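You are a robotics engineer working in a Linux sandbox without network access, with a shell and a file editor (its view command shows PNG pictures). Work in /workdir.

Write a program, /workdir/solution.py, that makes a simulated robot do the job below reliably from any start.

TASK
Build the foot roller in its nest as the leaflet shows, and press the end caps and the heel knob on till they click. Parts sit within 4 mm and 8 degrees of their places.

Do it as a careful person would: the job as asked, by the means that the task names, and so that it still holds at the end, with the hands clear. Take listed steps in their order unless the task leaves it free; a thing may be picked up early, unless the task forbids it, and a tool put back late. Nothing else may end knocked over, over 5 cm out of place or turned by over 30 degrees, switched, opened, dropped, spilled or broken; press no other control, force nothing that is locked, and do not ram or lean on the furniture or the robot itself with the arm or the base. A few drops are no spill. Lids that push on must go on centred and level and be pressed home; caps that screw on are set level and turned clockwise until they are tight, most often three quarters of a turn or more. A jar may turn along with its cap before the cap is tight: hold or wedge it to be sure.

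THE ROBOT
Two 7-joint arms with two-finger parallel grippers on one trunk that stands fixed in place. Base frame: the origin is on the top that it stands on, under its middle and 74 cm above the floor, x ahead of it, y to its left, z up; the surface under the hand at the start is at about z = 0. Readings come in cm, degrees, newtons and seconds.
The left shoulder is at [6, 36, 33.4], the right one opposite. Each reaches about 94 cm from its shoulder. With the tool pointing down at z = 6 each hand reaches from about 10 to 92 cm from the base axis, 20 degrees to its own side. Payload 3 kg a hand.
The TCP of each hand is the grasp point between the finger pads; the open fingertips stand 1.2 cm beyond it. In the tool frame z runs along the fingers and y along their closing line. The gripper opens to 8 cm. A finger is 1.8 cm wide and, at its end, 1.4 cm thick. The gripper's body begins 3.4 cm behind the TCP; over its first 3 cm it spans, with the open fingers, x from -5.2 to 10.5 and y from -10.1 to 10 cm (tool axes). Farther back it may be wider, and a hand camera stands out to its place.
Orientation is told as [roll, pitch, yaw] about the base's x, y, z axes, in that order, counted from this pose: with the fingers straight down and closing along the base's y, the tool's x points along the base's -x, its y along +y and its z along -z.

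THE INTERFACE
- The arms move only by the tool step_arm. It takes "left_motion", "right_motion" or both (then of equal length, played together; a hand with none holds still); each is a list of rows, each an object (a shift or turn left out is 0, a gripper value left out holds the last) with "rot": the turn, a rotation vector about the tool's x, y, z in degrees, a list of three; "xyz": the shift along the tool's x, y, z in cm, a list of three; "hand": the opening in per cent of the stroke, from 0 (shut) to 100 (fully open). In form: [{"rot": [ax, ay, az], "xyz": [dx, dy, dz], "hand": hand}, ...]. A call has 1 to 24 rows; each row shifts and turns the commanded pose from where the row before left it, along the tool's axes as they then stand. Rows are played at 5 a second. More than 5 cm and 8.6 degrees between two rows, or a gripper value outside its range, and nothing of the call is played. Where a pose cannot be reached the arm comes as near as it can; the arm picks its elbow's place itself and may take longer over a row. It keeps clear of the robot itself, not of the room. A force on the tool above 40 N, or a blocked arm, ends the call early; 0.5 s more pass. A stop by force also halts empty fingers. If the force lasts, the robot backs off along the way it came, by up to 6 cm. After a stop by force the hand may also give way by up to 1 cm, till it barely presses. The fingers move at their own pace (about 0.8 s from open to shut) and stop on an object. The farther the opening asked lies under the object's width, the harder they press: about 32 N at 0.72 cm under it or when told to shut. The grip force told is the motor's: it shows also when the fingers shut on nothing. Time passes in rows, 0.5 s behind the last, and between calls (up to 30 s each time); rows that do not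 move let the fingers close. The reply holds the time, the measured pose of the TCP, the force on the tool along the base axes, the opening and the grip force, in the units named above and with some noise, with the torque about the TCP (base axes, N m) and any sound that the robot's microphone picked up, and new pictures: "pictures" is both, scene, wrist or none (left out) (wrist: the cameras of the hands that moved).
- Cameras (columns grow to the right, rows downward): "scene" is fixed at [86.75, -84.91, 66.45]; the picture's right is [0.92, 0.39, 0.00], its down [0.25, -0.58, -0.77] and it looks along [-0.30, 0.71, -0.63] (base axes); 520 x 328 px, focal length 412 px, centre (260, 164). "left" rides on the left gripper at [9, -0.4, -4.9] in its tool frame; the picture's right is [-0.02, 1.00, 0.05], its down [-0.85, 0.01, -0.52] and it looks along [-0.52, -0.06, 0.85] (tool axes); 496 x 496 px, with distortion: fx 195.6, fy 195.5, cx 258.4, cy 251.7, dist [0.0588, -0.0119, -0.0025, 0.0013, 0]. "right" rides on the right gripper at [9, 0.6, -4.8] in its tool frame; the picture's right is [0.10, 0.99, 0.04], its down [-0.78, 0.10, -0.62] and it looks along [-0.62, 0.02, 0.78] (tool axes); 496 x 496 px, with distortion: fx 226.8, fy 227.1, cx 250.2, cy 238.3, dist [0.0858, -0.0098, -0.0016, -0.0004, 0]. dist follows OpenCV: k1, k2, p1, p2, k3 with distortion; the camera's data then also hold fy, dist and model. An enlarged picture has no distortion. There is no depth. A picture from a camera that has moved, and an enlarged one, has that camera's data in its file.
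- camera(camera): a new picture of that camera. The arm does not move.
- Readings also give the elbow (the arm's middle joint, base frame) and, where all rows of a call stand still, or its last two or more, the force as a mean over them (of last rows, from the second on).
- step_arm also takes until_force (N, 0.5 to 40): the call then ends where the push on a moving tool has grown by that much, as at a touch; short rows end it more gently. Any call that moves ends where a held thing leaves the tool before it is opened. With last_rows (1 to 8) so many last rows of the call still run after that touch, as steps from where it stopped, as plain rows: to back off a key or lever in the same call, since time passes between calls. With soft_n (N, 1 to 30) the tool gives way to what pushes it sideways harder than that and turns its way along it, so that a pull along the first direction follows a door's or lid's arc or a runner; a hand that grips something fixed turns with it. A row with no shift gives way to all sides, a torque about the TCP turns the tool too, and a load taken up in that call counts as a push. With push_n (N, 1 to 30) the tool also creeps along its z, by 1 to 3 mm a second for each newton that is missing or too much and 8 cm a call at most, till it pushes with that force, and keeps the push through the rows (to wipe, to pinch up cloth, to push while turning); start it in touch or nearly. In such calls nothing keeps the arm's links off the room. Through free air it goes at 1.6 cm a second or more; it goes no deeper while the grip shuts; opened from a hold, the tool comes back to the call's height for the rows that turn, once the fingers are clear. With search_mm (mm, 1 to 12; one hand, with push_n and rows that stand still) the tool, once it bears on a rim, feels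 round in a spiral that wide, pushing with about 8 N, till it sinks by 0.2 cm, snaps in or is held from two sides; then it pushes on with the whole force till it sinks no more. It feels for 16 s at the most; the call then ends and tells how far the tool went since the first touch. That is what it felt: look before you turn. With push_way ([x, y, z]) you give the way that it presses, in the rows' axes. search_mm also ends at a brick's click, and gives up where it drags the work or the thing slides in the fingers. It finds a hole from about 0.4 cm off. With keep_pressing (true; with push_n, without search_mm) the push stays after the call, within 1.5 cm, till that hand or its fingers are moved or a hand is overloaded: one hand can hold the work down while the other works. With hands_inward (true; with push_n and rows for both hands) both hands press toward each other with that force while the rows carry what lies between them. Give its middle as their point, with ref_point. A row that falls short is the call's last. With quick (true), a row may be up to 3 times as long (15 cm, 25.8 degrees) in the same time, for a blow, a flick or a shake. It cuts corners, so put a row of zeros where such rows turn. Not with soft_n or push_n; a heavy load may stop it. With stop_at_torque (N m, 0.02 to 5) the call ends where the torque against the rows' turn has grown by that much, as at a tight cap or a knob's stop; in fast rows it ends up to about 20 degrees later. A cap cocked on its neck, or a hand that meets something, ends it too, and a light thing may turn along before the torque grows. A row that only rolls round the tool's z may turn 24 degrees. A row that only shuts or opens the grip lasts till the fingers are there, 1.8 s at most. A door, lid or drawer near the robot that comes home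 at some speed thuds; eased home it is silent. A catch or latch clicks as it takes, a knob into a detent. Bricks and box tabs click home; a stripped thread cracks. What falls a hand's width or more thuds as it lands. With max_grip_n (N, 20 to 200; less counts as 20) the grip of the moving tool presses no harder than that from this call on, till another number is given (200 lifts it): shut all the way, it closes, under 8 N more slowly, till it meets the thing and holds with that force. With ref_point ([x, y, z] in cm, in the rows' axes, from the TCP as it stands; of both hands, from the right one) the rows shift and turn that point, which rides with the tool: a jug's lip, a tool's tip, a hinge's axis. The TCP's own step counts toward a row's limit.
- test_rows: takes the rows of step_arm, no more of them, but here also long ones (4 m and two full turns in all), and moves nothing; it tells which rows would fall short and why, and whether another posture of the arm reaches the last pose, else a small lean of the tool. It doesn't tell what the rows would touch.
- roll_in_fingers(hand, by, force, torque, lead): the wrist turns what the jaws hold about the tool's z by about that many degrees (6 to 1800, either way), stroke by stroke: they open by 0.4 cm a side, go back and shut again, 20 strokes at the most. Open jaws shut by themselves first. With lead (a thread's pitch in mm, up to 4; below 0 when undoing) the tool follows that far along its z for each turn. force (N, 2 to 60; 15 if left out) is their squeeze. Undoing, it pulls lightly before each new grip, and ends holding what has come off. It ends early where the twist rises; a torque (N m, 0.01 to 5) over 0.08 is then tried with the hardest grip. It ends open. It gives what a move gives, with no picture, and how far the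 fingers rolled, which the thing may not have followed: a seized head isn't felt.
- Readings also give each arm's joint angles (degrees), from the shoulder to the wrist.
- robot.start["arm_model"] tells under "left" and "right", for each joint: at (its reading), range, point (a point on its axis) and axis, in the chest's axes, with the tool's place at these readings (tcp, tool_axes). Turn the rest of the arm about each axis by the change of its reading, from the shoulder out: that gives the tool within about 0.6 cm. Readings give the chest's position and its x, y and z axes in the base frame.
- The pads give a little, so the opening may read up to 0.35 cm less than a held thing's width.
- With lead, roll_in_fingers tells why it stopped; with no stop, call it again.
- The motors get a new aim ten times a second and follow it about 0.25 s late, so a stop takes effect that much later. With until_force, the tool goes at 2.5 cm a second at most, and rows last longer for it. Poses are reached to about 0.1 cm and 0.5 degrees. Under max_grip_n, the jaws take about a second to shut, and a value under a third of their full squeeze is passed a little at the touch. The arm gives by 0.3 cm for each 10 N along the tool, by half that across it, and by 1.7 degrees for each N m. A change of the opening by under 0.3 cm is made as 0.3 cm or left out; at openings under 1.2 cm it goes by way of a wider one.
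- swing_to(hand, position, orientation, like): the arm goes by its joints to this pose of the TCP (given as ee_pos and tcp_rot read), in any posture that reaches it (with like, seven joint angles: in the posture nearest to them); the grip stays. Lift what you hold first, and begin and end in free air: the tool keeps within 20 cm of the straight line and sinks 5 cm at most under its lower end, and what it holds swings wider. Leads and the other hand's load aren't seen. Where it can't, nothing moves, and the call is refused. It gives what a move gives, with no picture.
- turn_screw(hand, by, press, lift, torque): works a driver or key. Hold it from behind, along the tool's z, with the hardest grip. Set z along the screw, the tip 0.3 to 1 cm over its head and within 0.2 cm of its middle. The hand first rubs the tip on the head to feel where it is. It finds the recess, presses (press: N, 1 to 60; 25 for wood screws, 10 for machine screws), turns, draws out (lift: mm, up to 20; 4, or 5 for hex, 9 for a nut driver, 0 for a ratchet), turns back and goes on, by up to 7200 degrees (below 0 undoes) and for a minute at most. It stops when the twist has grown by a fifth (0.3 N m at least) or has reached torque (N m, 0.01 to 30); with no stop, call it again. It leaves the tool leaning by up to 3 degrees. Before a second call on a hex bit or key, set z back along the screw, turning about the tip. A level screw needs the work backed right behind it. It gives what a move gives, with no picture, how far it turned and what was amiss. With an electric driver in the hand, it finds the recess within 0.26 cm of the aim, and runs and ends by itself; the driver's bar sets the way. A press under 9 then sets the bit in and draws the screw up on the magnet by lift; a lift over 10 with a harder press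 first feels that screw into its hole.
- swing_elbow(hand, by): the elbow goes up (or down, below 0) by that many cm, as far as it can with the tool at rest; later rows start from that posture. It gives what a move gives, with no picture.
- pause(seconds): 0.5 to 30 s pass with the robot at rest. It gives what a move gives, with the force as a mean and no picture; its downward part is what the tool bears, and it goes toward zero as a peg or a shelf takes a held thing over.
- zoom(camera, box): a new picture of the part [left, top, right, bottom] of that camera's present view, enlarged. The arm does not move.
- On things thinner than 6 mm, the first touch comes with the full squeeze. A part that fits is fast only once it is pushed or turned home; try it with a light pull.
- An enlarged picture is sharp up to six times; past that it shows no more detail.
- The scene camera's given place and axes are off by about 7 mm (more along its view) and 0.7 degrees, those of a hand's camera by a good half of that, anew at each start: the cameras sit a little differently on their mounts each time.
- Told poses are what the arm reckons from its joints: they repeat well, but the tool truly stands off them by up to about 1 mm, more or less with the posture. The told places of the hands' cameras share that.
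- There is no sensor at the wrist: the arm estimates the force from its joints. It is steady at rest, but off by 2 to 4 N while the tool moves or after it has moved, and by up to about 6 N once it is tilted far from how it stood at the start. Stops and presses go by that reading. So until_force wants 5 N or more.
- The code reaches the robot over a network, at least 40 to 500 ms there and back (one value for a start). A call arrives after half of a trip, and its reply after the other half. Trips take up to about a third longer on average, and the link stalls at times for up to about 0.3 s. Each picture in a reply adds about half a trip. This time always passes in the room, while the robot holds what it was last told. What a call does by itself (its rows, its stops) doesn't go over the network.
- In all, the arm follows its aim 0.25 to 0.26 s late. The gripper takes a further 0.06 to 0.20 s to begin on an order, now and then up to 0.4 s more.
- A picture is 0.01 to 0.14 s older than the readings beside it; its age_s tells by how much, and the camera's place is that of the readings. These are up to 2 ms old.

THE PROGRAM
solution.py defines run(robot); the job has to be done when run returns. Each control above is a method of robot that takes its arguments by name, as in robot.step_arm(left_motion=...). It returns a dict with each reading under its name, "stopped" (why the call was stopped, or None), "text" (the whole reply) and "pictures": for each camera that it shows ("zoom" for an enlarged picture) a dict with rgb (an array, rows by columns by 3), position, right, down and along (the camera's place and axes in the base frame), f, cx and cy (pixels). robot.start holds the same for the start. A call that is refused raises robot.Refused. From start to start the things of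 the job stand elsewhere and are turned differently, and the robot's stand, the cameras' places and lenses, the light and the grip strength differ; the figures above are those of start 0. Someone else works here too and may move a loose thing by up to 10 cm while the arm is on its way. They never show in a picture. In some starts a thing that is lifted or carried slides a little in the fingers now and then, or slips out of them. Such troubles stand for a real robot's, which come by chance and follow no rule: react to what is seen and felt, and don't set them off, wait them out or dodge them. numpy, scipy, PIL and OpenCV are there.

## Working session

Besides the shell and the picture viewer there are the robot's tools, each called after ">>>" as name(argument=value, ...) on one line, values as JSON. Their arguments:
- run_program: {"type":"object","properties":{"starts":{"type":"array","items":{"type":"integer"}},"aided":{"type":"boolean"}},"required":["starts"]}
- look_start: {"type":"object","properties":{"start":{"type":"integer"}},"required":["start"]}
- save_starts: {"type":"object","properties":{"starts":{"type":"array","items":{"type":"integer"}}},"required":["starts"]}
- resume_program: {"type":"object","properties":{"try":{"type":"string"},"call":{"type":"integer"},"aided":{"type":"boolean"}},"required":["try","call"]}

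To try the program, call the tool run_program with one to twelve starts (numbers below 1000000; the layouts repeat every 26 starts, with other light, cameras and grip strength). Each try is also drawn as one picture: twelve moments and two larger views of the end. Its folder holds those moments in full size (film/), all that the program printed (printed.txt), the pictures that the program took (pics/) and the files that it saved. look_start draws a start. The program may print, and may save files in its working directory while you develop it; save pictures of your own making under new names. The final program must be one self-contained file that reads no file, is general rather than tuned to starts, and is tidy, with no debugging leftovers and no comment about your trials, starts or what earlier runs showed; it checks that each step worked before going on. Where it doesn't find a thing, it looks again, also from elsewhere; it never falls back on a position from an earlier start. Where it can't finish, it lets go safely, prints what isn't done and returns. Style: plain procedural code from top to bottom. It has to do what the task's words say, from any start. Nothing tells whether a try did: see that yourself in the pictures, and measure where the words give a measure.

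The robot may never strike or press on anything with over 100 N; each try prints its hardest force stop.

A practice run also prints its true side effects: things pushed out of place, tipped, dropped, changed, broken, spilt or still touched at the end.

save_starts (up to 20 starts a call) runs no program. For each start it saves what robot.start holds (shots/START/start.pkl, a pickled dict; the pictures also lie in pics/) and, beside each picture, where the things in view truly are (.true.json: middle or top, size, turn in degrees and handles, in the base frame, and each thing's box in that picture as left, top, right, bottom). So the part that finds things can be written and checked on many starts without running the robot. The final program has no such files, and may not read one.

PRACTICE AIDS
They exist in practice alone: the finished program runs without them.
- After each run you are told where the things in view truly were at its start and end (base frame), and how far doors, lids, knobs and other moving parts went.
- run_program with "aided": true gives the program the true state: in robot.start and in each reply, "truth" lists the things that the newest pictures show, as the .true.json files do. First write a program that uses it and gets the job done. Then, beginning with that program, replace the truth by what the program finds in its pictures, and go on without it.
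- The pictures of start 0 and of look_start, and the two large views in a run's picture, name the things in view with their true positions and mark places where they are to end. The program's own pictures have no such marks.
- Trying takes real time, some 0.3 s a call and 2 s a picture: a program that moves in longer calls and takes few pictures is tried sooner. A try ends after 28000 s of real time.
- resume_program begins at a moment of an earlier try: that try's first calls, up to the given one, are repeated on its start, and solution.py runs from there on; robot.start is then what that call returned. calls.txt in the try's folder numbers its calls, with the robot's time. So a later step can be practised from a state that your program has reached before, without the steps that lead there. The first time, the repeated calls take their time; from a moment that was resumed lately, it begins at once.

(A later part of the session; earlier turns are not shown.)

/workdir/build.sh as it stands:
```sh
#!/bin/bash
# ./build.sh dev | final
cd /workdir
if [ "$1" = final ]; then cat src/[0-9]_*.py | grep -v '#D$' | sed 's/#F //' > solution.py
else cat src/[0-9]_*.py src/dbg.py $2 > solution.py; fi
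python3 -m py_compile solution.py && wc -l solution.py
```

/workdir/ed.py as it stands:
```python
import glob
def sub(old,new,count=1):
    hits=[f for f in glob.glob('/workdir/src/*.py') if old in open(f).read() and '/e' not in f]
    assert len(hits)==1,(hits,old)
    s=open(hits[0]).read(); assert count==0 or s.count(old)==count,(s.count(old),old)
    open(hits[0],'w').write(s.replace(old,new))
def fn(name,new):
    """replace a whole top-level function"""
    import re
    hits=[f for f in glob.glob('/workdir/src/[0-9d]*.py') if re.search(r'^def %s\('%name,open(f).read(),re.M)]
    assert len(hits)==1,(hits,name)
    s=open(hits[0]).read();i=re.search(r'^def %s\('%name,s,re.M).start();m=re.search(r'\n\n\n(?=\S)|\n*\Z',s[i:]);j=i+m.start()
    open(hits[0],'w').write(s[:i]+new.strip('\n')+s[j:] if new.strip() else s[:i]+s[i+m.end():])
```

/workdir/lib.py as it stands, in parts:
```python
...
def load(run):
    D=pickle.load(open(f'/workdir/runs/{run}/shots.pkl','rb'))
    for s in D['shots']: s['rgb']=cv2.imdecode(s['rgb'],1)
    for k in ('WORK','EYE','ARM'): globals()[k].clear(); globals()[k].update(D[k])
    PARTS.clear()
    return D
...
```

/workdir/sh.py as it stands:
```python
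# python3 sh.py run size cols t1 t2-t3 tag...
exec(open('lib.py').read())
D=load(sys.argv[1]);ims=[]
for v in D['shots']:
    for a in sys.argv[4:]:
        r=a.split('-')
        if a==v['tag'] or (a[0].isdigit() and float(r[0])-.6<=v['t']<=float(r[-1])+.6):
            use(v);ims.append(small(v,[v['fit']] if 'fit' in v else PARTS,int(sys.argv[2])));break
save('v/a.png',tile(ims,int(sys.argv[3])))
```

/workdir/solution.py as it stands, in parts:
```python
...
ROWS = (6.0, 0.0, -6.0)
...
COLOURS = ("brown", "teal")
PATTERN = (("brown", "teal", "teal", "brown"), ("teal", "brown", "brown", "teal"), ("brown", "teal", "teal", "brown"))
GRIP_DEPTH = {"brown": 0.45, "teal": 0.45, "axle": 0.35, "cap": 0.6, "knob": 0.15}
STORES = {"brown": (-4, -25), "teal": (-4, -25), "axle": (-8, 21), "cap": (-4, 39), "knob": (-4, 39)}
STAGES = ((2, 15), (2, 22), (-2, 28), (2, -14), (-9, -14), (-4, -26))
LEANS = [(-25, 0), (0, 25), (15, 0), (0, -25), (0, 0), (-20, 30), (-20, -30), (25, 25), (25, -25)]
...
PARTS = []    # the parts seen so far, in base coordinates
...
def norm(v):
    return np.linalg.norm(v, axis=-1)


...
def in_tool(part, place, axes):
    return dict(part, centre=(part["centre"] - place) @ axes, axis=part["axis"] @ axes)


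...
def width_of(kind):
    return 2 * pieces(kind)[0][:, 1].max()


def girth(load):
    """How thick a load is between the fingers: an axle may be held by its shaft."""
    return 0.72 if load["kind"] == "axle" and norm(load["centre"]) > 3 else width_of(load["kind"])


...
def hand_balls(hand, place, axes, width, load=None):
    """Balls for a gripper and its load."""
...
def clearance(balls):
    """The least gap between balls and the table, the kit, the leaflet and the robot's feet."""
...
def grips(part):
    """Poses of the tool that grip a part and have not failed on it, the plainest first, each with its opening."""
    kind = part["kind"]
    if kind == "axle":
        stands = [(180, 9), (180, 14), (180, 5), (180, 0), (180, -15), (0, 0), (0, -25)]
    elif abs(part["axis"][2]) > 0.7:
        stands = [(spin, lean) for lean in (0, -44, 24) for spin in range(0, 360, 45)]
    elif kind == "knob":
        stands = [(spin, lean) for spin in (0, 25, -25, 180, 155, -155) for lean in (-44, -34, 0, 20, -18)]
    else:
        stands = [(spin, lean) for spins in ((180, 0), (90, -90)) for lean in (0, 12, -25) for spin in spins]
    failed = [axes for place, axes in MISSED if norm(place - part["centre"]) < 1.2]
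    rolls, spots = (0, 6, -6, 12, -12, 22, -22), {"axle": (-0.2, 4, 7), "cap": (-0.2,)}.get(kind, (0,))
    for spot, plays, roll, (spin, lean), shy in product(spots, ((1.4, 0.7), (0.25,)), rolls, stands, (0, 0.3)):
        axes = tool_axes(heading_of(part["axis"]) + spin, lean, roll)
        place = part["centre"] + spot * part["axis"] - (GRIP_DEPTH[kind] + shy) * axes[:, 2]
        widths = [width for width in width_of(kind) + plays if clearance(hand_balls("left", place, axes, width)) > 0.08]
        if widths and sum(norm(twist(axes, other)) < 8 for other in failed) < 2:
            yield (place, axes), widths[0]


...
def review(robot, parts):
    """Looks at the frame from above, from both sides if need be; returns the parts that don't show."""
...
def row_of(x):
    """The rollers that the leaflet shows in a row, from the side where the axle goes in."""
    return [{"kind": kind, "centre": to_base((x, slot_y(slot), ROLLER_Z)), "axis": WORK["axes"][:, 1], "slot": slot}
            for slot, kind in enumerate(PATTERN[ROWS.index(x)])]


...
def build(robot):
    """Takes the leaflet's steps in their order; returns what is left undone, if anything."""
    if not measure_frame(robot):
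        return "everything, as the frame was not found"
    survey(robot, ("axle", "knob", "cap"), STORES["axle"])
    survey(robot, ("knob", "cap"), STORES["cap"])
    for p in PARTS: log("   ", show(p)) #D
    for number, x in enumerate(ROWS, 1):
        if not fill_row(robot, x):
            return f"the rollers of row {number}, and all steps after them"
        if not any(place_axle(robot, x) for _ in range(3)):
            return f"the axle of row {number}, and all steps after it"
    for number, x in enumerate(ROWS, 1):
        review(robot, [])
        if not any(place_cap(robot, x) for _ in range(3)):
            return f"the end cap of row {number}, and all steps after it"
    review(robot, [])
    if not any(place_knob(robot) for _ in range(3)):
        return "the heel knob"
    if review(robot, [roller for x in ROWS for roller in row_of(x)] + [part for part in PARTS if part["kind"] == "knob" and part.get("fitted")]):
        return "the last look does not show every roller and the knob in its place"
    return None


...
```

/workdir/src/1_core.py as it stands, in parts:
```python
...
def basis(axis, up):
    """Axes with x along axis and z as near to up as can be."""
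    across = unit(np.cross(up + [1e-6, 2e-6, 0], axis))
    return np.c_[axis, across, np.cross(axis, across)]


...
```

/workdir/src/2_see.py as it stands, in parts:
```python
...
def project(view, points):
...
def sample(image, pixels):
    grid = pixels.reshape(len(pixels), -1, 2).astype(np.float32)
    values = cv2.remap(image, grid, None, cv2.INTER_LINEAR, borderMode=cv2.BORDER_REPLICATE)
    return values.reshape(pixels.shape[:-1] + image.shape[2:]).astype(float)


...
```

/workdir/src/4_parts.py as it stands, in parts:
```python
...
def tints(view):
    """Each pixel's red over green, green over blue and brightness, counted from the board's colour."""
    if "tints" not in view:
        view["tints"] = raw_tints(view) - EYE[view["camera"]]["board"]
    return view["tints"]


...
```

View /workdir/v/a.png

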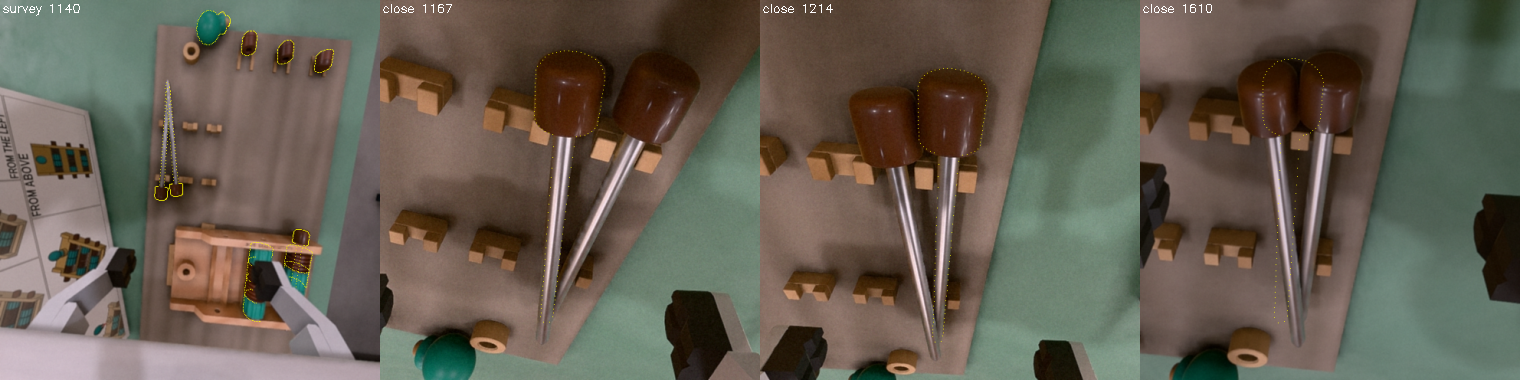

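```bash
cd /workdir && rm -f v/a.png; python3 sh.py 029_start34 380 4 2869.7 3782.3 4350.9 5565.6
```

```text
(no output)
```

View /workdir/v/a.png

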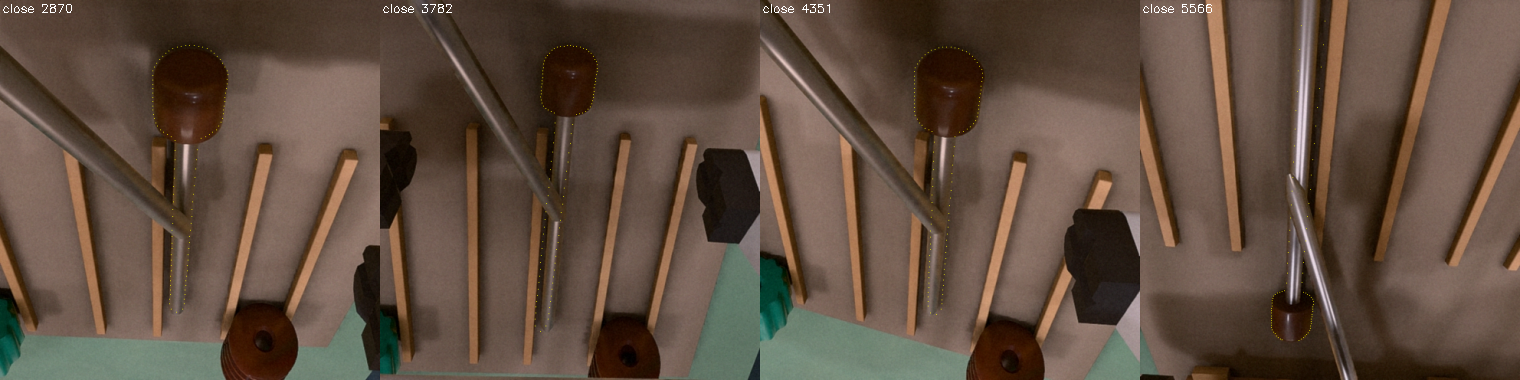

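```bash
cd /workdir && cat > /tmp/e.py <<'EOF'
from ed import *
sub('''        widths = [width for width in width_of(kind) + plays if clearance(hand_balls("left", place, axes, width)) > 0.08]
''','''        widths = [girth(in_tool(part, place, axes)) + play for play in plays]
        widths = [width for width in widths if clearance(hand_balls("left", place, axes, width)) > 0.08]
''')
sub('''"axle": (-0.2, 4, 7)''','''"axle": (-0.2, 2.3, 4.5, 7)''')
sub('''norm(load["centre"]) > 3 else''','''norm(load["centre"]) > 1.8 else''')
sub('''    if review(robot, [roller for x in ROWS for roller in row_of(x)] + [part for part in PARTS if part["kind"] == "knob" and part.get("fitted")]):
''','''    knobs = [part for part in PARTS if part["kind"] == "knob" and part.get("fitted")]
    if review(robot, [roller for x in ROWS for roller in row_of(x)] + knobs):
''')
sub('''PATTERN = (("brown", "teal", "teal", "brown"), ("teal", "brown", "brown", "teal"), ("brown", "teal", "teal", "brown"))
''','''PATTERN = (("brown", "teal", "teal", "brown"),
           ("teal", "brown", "brown", "teal"),
           ("brown", "teal", "teal", "brown"))
''')
EOF
PYTHONPATH=. python3 /tmp/e.py; ./build.sh final; awk 'length>120{print FILENAME": "FNR": "length}' solution.py; awk 'length>120' solution.py; python3 -m pyflakes solution.py 2>&1 | head; grep -n "log(\|keep(\|true_of\|time\." solution.py
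```

```text
1647 solution.py
solution.py: 866: 123
    return sample(tints(view), project(view, part["centre"] + (0.25 if kind == "knob" else 0.48) * width_of(kind) * patch))
python3.13: No module named pyflakes
539:    return np.log(sample(view["rgb"], project(view, points)) + 6), in_sight(view, points)
674:    image = np.log(view["rgb"] + np.float32(20))
751:    image = np.log(cv2.GaussianBlur(view["rgb"], (0, 0), 0.7) + np.float32(6))
```

```bash
cd /workdir && cat > /tmp/e.py <<'EOF'
from ed import *
fn('skin','''
def skin(view, part):
    """The tints of a patch on the side of a part that faces the camera, its rows along the axis."""
    kind = part["kind"]
    _, across, front = basis(part["axis"], view["place"] - part["centre"]).T
    turns = np.linspace(-0.7, 0.7, 30)[:, None]
    along = np.linspace(-0.1 if kind in ("cap", "axle") else -0.7, 0.7, 30)
    patch = along[:, None, None] * part["axis"] + np.sin(turns) * across + np.cos(turns) * front
    size = (0.25 if kind == "knob" else 0.48) * width_of(kind)
    return sample(tints(view), project(view, part["centre"] + size * patch))
''')
EOF
PYTHONPATH=. python3 /tmp/e.py; ./build.sh dev
```

```text
1722 solution.py
```

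>>> run_program(starts=[54,56,60,63,64,78], aided=true)

```text
start 54: the program ran to its end; ended at 1396 s after 794 calls; force stops 0; side effects: none; picture: runs/030_start54/film.png
truly, at the start (base frame, cm): ribbed brown roller middle [78.9, -8.0, 2.4], turned 55.0 degrees; fluted teal roller middle [79.8, -16.4, 2.4], turned -125.0 degrees; fluted teal roller middle [71.5, -18.5, 2.4], turned -125.0 degrees; ribbed brown roller middle [74.3, -4.8, 2.4], turned 55.0 degrees; roller axle middle [33.8, 5.4, 1.9], turned -125.0 degrees; fluted teal roller middle [82.3, -10.3, 2.4], turned 51.0 degrees; ribbed brown roller middle [75.1, -13.3, 2.4], turned 55.0 degrees; ribbed brown roller middle [65.7, -14.6, 2.4], turned 52.0 degrees; fluted teal roller middle [70.6, -10.1, 2.4], turned 55.0 degrees; roller axle middle [31.7, 2.4, 1.9], turned -125.0 degrees; ribbed brown roller middle [76.1, -21.7, 2.4], turned -125.0 degrees; fluted teal roller middle [72.3, -27.0, 2.4], turned -125.0 degrees; fluted teal roller middle [68.6, -24.5, 2.4], turned 51.0 degrees; ribbed brown roller middle [63.1, -20.7, 2.4], turned 55.0 degrees; roller axle middle [29.6, -0.7, 1.9], turned -125.0 degrees; axle end cap middle [31.0, 25.7, 1.7], turned 55.0 degrees
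truly, at the end (base frame, cm): ribbed brown roller middle [48.8, -1.1, 3.4], turned -125.0 degrees; fluted teal roller middle [51.1, -2.7, 3.4], turned 55.0 degrees; fluted teal roller middle [60.0, 5.1, 3.4], turned 55.0 degrees; ribbed brown roller middle [55.4, 8.3, 3.4], turned -125.0 degrees; roller axle middle [58.4, 6.1, 3.4], turned 55.0 degrees; fluted teal roller middle [58.9, -1.2, 3.4], turned 55.0 degrees; ribbed brown roller middle [56.7, 0.4, 3.4], turned -125.0 degrees; ribbed brown roller middle [62.2, 3.5, 3.4], turned -125.0 degrees; fluted teal roller middle [57.7, 6.7, 3.4], turned -125.0 degrees; roller axle middle [55.1, 1.4, 3.4], turned -125.0 degrees; ribbed brown roller middle [55.6, -5.9, 3.4], turned 55.0 degrees; fluted teal roller middle [53.3, -4.3, 3.4], turned -125.0 degrees; fluted teal roller middle [52.1, 3.6, 3.4], turned -125.0 degrees; ribbed brown roller middle [54.4, 2.0, 3.4], turned -125.0 degrees; roller axle middle [51.8, -3.3, 3.4], turned 55.0 degrees; axle end cap middle [65.2, 1.4, 3.4], turned -125.0 degrees
The foot roller is built.

start 56: the program ran to its end; ended at 1534 s after 855 calls; force stops 0; side effects: none; picture: runs/030_start56/film.png
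truly, at the start (base frame, cm): ribbed brown roller middle [60.6, -28.8, 2.2], turned -148.0 degrees; fluted teal roller middle [54.7, -32.5, 2.2], turned -148.0 degrees; fluted teal roller middle [66.4, -25.2, 2.2], turned 35.0 degrees; ribbed brown roller middle [66.8, -39.0, 2.2], turned 32.0 degrees; roller axle middle [36.7, 5.5, 1.7], turned -148.0 degrees; fluted teal roller middle [78.8, -31.5, 2.2], turned -148.0 degrees; ribbed brown roller middle [69.5, -30.3, 2.2], turned 32.0 degrees; ribbed brown roller middle [75.4, -26.6, 2.2], turned 32.0 degrees; fluted teal roller middle [72.3, -21.5, 2.2], turned 32.0 degrees; roller axle middle [33.3, 3.4, 1.7], turned -148.0 degrees; ribbed brown roller middle [64.0, -34.4, 2.2], turned 28.0 degrees; fluted teal roller middle [60.4, -41.8, 2.2], turned 28.0 degrees; fluted teal roller middle [57.7, -37.6, 2.2], turned 32.0 degrees; ribbed brown roller middle [72.9, -35.2, 2.2], turned -148.0 degrees; roller axle middle [29.9, 1.3, 1.7], turned -148.0 degrees; axle end cap middle [42.4, 26.6, 1.5], turned 32.0 degrees
truly, at the end (base frame, cm): ribbed brown roller middle [59.0, -0.6, 3.2], turned -148.0 degrees; fluted teal roller middle [53.8, -3.9, 3.2], turned 32.0 degrees; fluted teal roller middle [62.1, -5.6, 3.2], turned -148.0 degrees; ribbed brown roller middle [48.5, -7.2, 3.2], turned -148.0 degrees; roller axle middle [61.1, -3.9, 3.3], turned 32.0 degrees; fluted teal roller middle [51.7, -12.2, 3.2], turned 32.0 degrees; ribbed brown roller middle [55.3, -6.4, 3.2], turned -148.0 degrees; ribbed brown roller middle [63.7, -8.1, 3.2], turned -148.0 degrees; fluted teal roller middle [60.5, -3.1, 3.2], turned -148.0 degrees; roller axle middle [55.9, -7.3, 3.3], turned -148.0 degrees; ribbed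 brown roller middle [56.9, -8.9, 3.2], turned -148.0 degrees; fluted teal roller middle [50.1, -9.7, 3.2], turned -148.0 degrees; fluted teal roller middle [58.5, -11.5, 3.2], turned -148.0 degrees; ribbed brown roller middle [53.3, -14.8, 3.2], turned -148.0 degrees; roller axle middle [50.7, -10.5, 3.3], turned 32.0 degrees; axle end cap middle [65.8, -11.5, 3.3], turned -148.0 degrees
Not done: the heel knob

start 60: the program ran to its end; ended at 1399 s after 780 calls; force stops 0; side effects: none; picture: runs/030_start60/film.png
truly, at the start (base frame, cm): ribbed brown roller middle [51.6, -53.8, 1.9], turned 4.0 degrees; fluted teal roller middle [58.3, -53.3, 1.9], turned 4.0 degrees; fluted teal roller middle [64.8, -47.7, 1.9], turned -174.0 degrees; ribbed brown roller middle [65.2, -52.8, 1.9], turned -176.0 degrees; roller axle middle [52.8, -1.8, 1.5], turned -176.0 degrees; fluted teal roller middle [71.1, -40.9, 1.9], turned -176.0 degrees; ribbed brown roller middle [71.8, -52.4, 1.9], turned 179.0 degrees; ribbed brown roller middle [57.5, -41.8, 1.9], turned 4.0 degrees; fluted teal roller middle [58.1, -47.6, 1.9], turned -176.0 degrees; roller axle middle [49.0, -2.1, 1.5], turned -176.0 degrees; ribbed brown roller middle [71.5, -46.6, 1.9], turned -176.0 degrees; fluted teal roller middle [64.4, -41.4, 1.9], turned -176.0 degrees; fluted teal roller middle [51.2, -48.0, 1.9], turned 4.0 degrees; ribbed brown roller middle [50.9, -42.3, 1.9], turned 4.0 degrees; roller axle middle [45.2, -2.4, 1.5], turned -176.0 degrees; axle end cap middle [67.3, 13.6, 1.3], turned 4.0 degrees
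truly, at the end (base frame, cm): ribbed brown roller middle [57.3, -18.0, 3.0], turned -176.0 degrees; fluted teal roller middle [57.7, -23.7, 3.0], turned -176.0 degrees; fluted teal roller middle [63.2, -17.6, 3.0], turned 4.0 degrees; ribbed brown roller middle [63.6, -23.4, 3.0], turned 4.0 degrees; roller axle middle [69.4, -21.0, 3.0], turned 4.0 degrees; fluted teal roller middle [69.4, -20.0, 3.0], turned 4.0 degrees; ribbed brown roller middle [57.9, -26.6, 3.0], turned -176.0 degrees; ribbed brown roller middle [69.2, -17.2, 3.0], turned -176.0 degrees; fluted teal roller middle [63.8, -26.2, 3.0], turned 4.0 degrees; roller axle middle [63.5, -21.5, 3.0], turned -176.0 degrees; ribbed brown roller middle [69.8, -25.8, 3.0], turned 4.0 degrees; fluted teal roller middle [69.6, -22.9, 3.0], turned -176.0 degrees; fluted teal roller middle [57.5, -20.9, 3.0], turned -176.0 degrees; ribbed brown roller middle [63.4, -20.5, 3.0], turned -176.0 degrees; roller axle middle [57.6, -21.8, 3.0], turned 4.0 degrees; axle end cap middle [70.0, -29.5, 3.0], turned 4.0 degrees
The foot roller is built.

start 63: the program ran to its end; ended at 929 s after 423 calls; force stops 0; side effects: none; picture: runs/030_start63/film.png
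truly, at the start (base frame, cm): ribbed brown roller middle [39.4, -28.5, 1.8], turned -40.0 degrees; fluted teal roller middle [33.6, -15.1, 1.8], turned -43.0 degrees; fluted teal roller middle [41.6, -15.6, 1.8], turned -40.0 degrees; ribbed brown roller middle [46.7, -19.9, 1.8], turned -40.0 degrees; roller axle middle [59.3, 18.5, 1.3], turned 140.0 degrees; fluted teal roller middle [33.8, -24.9, 1.8], turned -40.0 degrees; ribbed brown roller middle [37.0, -21.2, 1.8], turned -43.0 degrees; ribbed brown roller middle [37.0, -11.1, 1.8], turned 138.0 degrees; fluted teal roller middle [24.3, -15.7, 1.8], turned -40.0 degrees; roller axle middle [57.8, 22.4, 1.3], turned 140.0 degrees; ribbed brown roller middle [27.4, -12.3, 1.8], turned 142.0 degrees; fluted teal roller middle [31.6, -7.1, 1.8], turned -40.0 degrees; fluted teal roller middle [43.1, -24.2, 1.8], turned -38.0 degrees; ribbed brown roller middle [29.3, -20.0, 1.8], turned -40.0 degrees; roller axle middle [55.0, 24.8, 1.3], turned 140.0 degrees; axle end cap middle [82.3, 21.9, 1.1], turned -41.0 degrees
truly, at the end (base frame, cm): ribbed brown roller middle [39.4, -28.5, 1.8], turned -40.0 degrees; fluted teal roller middle [51.8, -4.5, 2.8], turned 140.0 degrees; fluted teal roller middle [59.8, -4.1, 2.8], turned 140.0 degrees; ribbed brown roller middle [61.7, -1.9, 2.8], turned 140.0 degrees; roller axle middle [59.2, -4.8, 2.9], turned -40.0 degrees; fluted teal roller middle [33.8, -24.9, 1.8], turned -40.0 degrees; ribbed brown roller middle [55.4, -0.2, 2.8], turned 140.0 degrees; ribbed brown roller middle [56.2, -8.4, 2.8], turned -40.0 degrees; fluted teal roller middle [24.3, -15.7, 1.8], turned -40.0 degrees; roller axle middle [54.8, -1.0, 2.9], turned -40.0 degrees; ribbed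 brown roller middle [53.6, -2.4, 2.8], turned 140.0 degrees; fluted teal roller middle [57.3, 1.9, 2.8], turned 140.0 degrees; fluted teal roller middle [58.0, -6.2, 2.8], turned 140.0 degrees; ribbed brown roller middle [29.3, -19.9, 1.8], turned -40.0 degrees; roller axle middle [55.0, 24.8, 1.3], turned 140.0 degrees; axle end cap middle [82.3, 21.9, 1.1], turned -41.0 degrees
Not done: the rollers of row 3, and all steps after them

start 64: the program ran to its end; ended at 1479 s after 832 calls; force stops 0; side effects: none; picture: runs/030_start64/film.png
truly, at the start (base frame, cm): ribbed brown roller middle [65.3, -16.7, 2.5], turned -121.0 degrees; fluted teal roller middle [75.6, -18.8, 2.5], turned 38.0 degrees; fluted teal roller middle [79.2, -23.4, 2.5], turned 38.0 degrees; ribbed brown roller middle [70.8, -12.6, 2.5], turned 39.0 degrees; roller axle middle [34.3, 8.7, 2.0], turned -142.0 degrees; fluted teal roller middle [74.7, -28.7, 2.5], turned 40.0 degrees; ribbed brown roller middle [70.2, -23.0, 2.5], turned 39.0 degrees; ribbed brown roller middle [68.4, -31.9, 2.5], turned 38.0 degrees; fluted teal roller middle [60.3, -21.5, 2.5], turned 39.0 degrees; roller axle middle [31.2, 6.2, 2.0], turned -142.0 degrees; ribbed brown roller middle [63.1, -36.0, 2.5], turned 35.0 degrees; fluted teal roller middle [65.3, -27.7, 2.5], turned -140.0 degrees; fluted teal roller middle [59.4, -31.4, 2.5], turned 38.0 degrees; ribbed brown roller middle [55.8, -26.8, 2.5], turned 40.0 degrees; roller axle middle [26.5, 2.4, 1.5], turned -154.0 degrees; axle end cap middle [37.8, 30.0, 1.8], turned 36.0 degrees
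truly, at the end (base frame, cm): ribbed brown roller middle [62.3, -1.9, 3.5], turned 38.0 degrees; fluted teal roller middle [60.5, 0.4, 3.5], turned -142.0 degrees; fluted teal roller middle [51.0, -7.2, 3.5], turned -142.0 degrees; ribbed brown roller middle [56.9, 5.0, 3.5], turned -142.0 degrees; roller axle middle [59.3, 1.9, 3.6], turned 38.0 degrees; fluted teal roller middle [49.1, -4.8, 3.5], turned -142.0 degrees; ribbed brown roller middle [55.7, -3.4, 3.5], turned -142.0 degrees; ribbed brown roller middle [47.3, -2.5, 3.5], turned -142.0 degrees; fluted teal roller middle [58.7, 2.7, 3.5], turned -142.0 degrees; roller axle middle [54.5, -1.8, 3.6], turned -142.0 degrees; ribbed brown roller middle [52.8, -9.5, 3.5], turned -142.0 degrees; fluted teal roller middle [52.1, 1.3, 3.5], turned 38.0 degrees; fluted teal roller middle [57.5, -5.7, 3.5], turned -142.0 degrees; ribbed brown roller middle [53.9, -1.0, 3.5], turned 38.0 degrees; roller axle middle [49.7, -5.6, 3.6], turned 38.0 degrees; axle end cap middle [64.7, -5.0, 3.6], turned 38.0 degrees
The foot roller is built.

start 78: the program ran to its end; ended at 1450 s after 817 calls; force stops 0; side effects: none; picture: runs/030_start78/film.png
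truly, at the start (base frame, cm): ribbed brown roller middle [68.8, -46.8, 2.5], turned 4.0 degrees; fluted teal roller middle [68.6, -41.2, 2.5], turned 2.0 degrees; fluted teal roller middle [61.9, -35.7, 2.5], turned 2.0 degrees; ribbed brown roller middle [68.5, -35.5, 2.5], turned 2.0 degrees; roller axle middle [52.2, 3.5, 2.1], turned -178.0 degrees; fluted teal roller middle [48.8, -36.1, 2.5], turned -174.0 degrees; ribbed brown roller middle [62.1, -40.8, 2.5], turned -5.0 degrees; ribbed brown roller middle [49.3, -49.4, 2.5], turned -175.0 degrees; fluted teal roller middle [55.7, -47.2, 2.5], turned 2.0 degrees; roller axle middle [48.5, 3.4, 2.1], turned -178.0 degrees; ribbed brown roller middle [55.5, -41.6, 2.5], turned 2.0 degrees; fluted teal roller middle [62.4, -47.0, 2.5], turned -178.0 degrees; fluted teal roller middle [49.0, -41.7, 2.5], turned 4.0 degrees; ribbed brown roller middle [55.5, -35.9, 2.5], turned -178.0 degrees; roller axle middle [44.7, 3.3, 2.1], turned -178.0 degrees; axle end cap middle [67.0, 18.0, 1.9], turned 2.0 degrees
truly, at the end (base frame, cm): ribbed brown roller middle [56.0, -12.6, 3.5], turned 2.0 degrees; fluted teal roller middle [67.8, -17.9, 3.5], turned -178.0 degrees; fluted teal roller middle [67.7, -15.1, 3.5], turned -178.0 degrees; ribbed brown roller middle [67.6, -12.3, 3.5], turned -178.0 degrees; roller axle middle [67.7, -16.0, 3.6], turned 2.0 degrees; fluted teal roller middle [61.8, -12.4, 3.5], turned -178.0 degrees; ribbed brown roller middle [61.9, -15.3, 3.5], turned -178.0 degrees; ribbed brown roller middle [56.2, -21.1, 3.5], turned 2.0 degrees; fluted teal roller middle [56.1, -15.4, 3.5], turned -178.0 degrees; roller axle middle [61.9, -16.2, 3.6], turned -178.0 degrees; ribbed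 brown roller middle [62.0, -18.1, 3.5], turned -178.0 degrees; fluted teal roller middle [56.1, -18.2, 3.5], turned 2.0 degrees; fluted teal roller middle [62.1, -20.9, 3.5], turned -178.0 degrees; ribbed brown roller middle [67.9, -20.7, 3.5], turned -178.0 degrees; roller axle middle [56.1, -16.4, 3.6], turned -178.0 degrees; axle end cap middle [68.0, -24.4, 3.6], turned -178.0 degrees
The foot roller is built.
```

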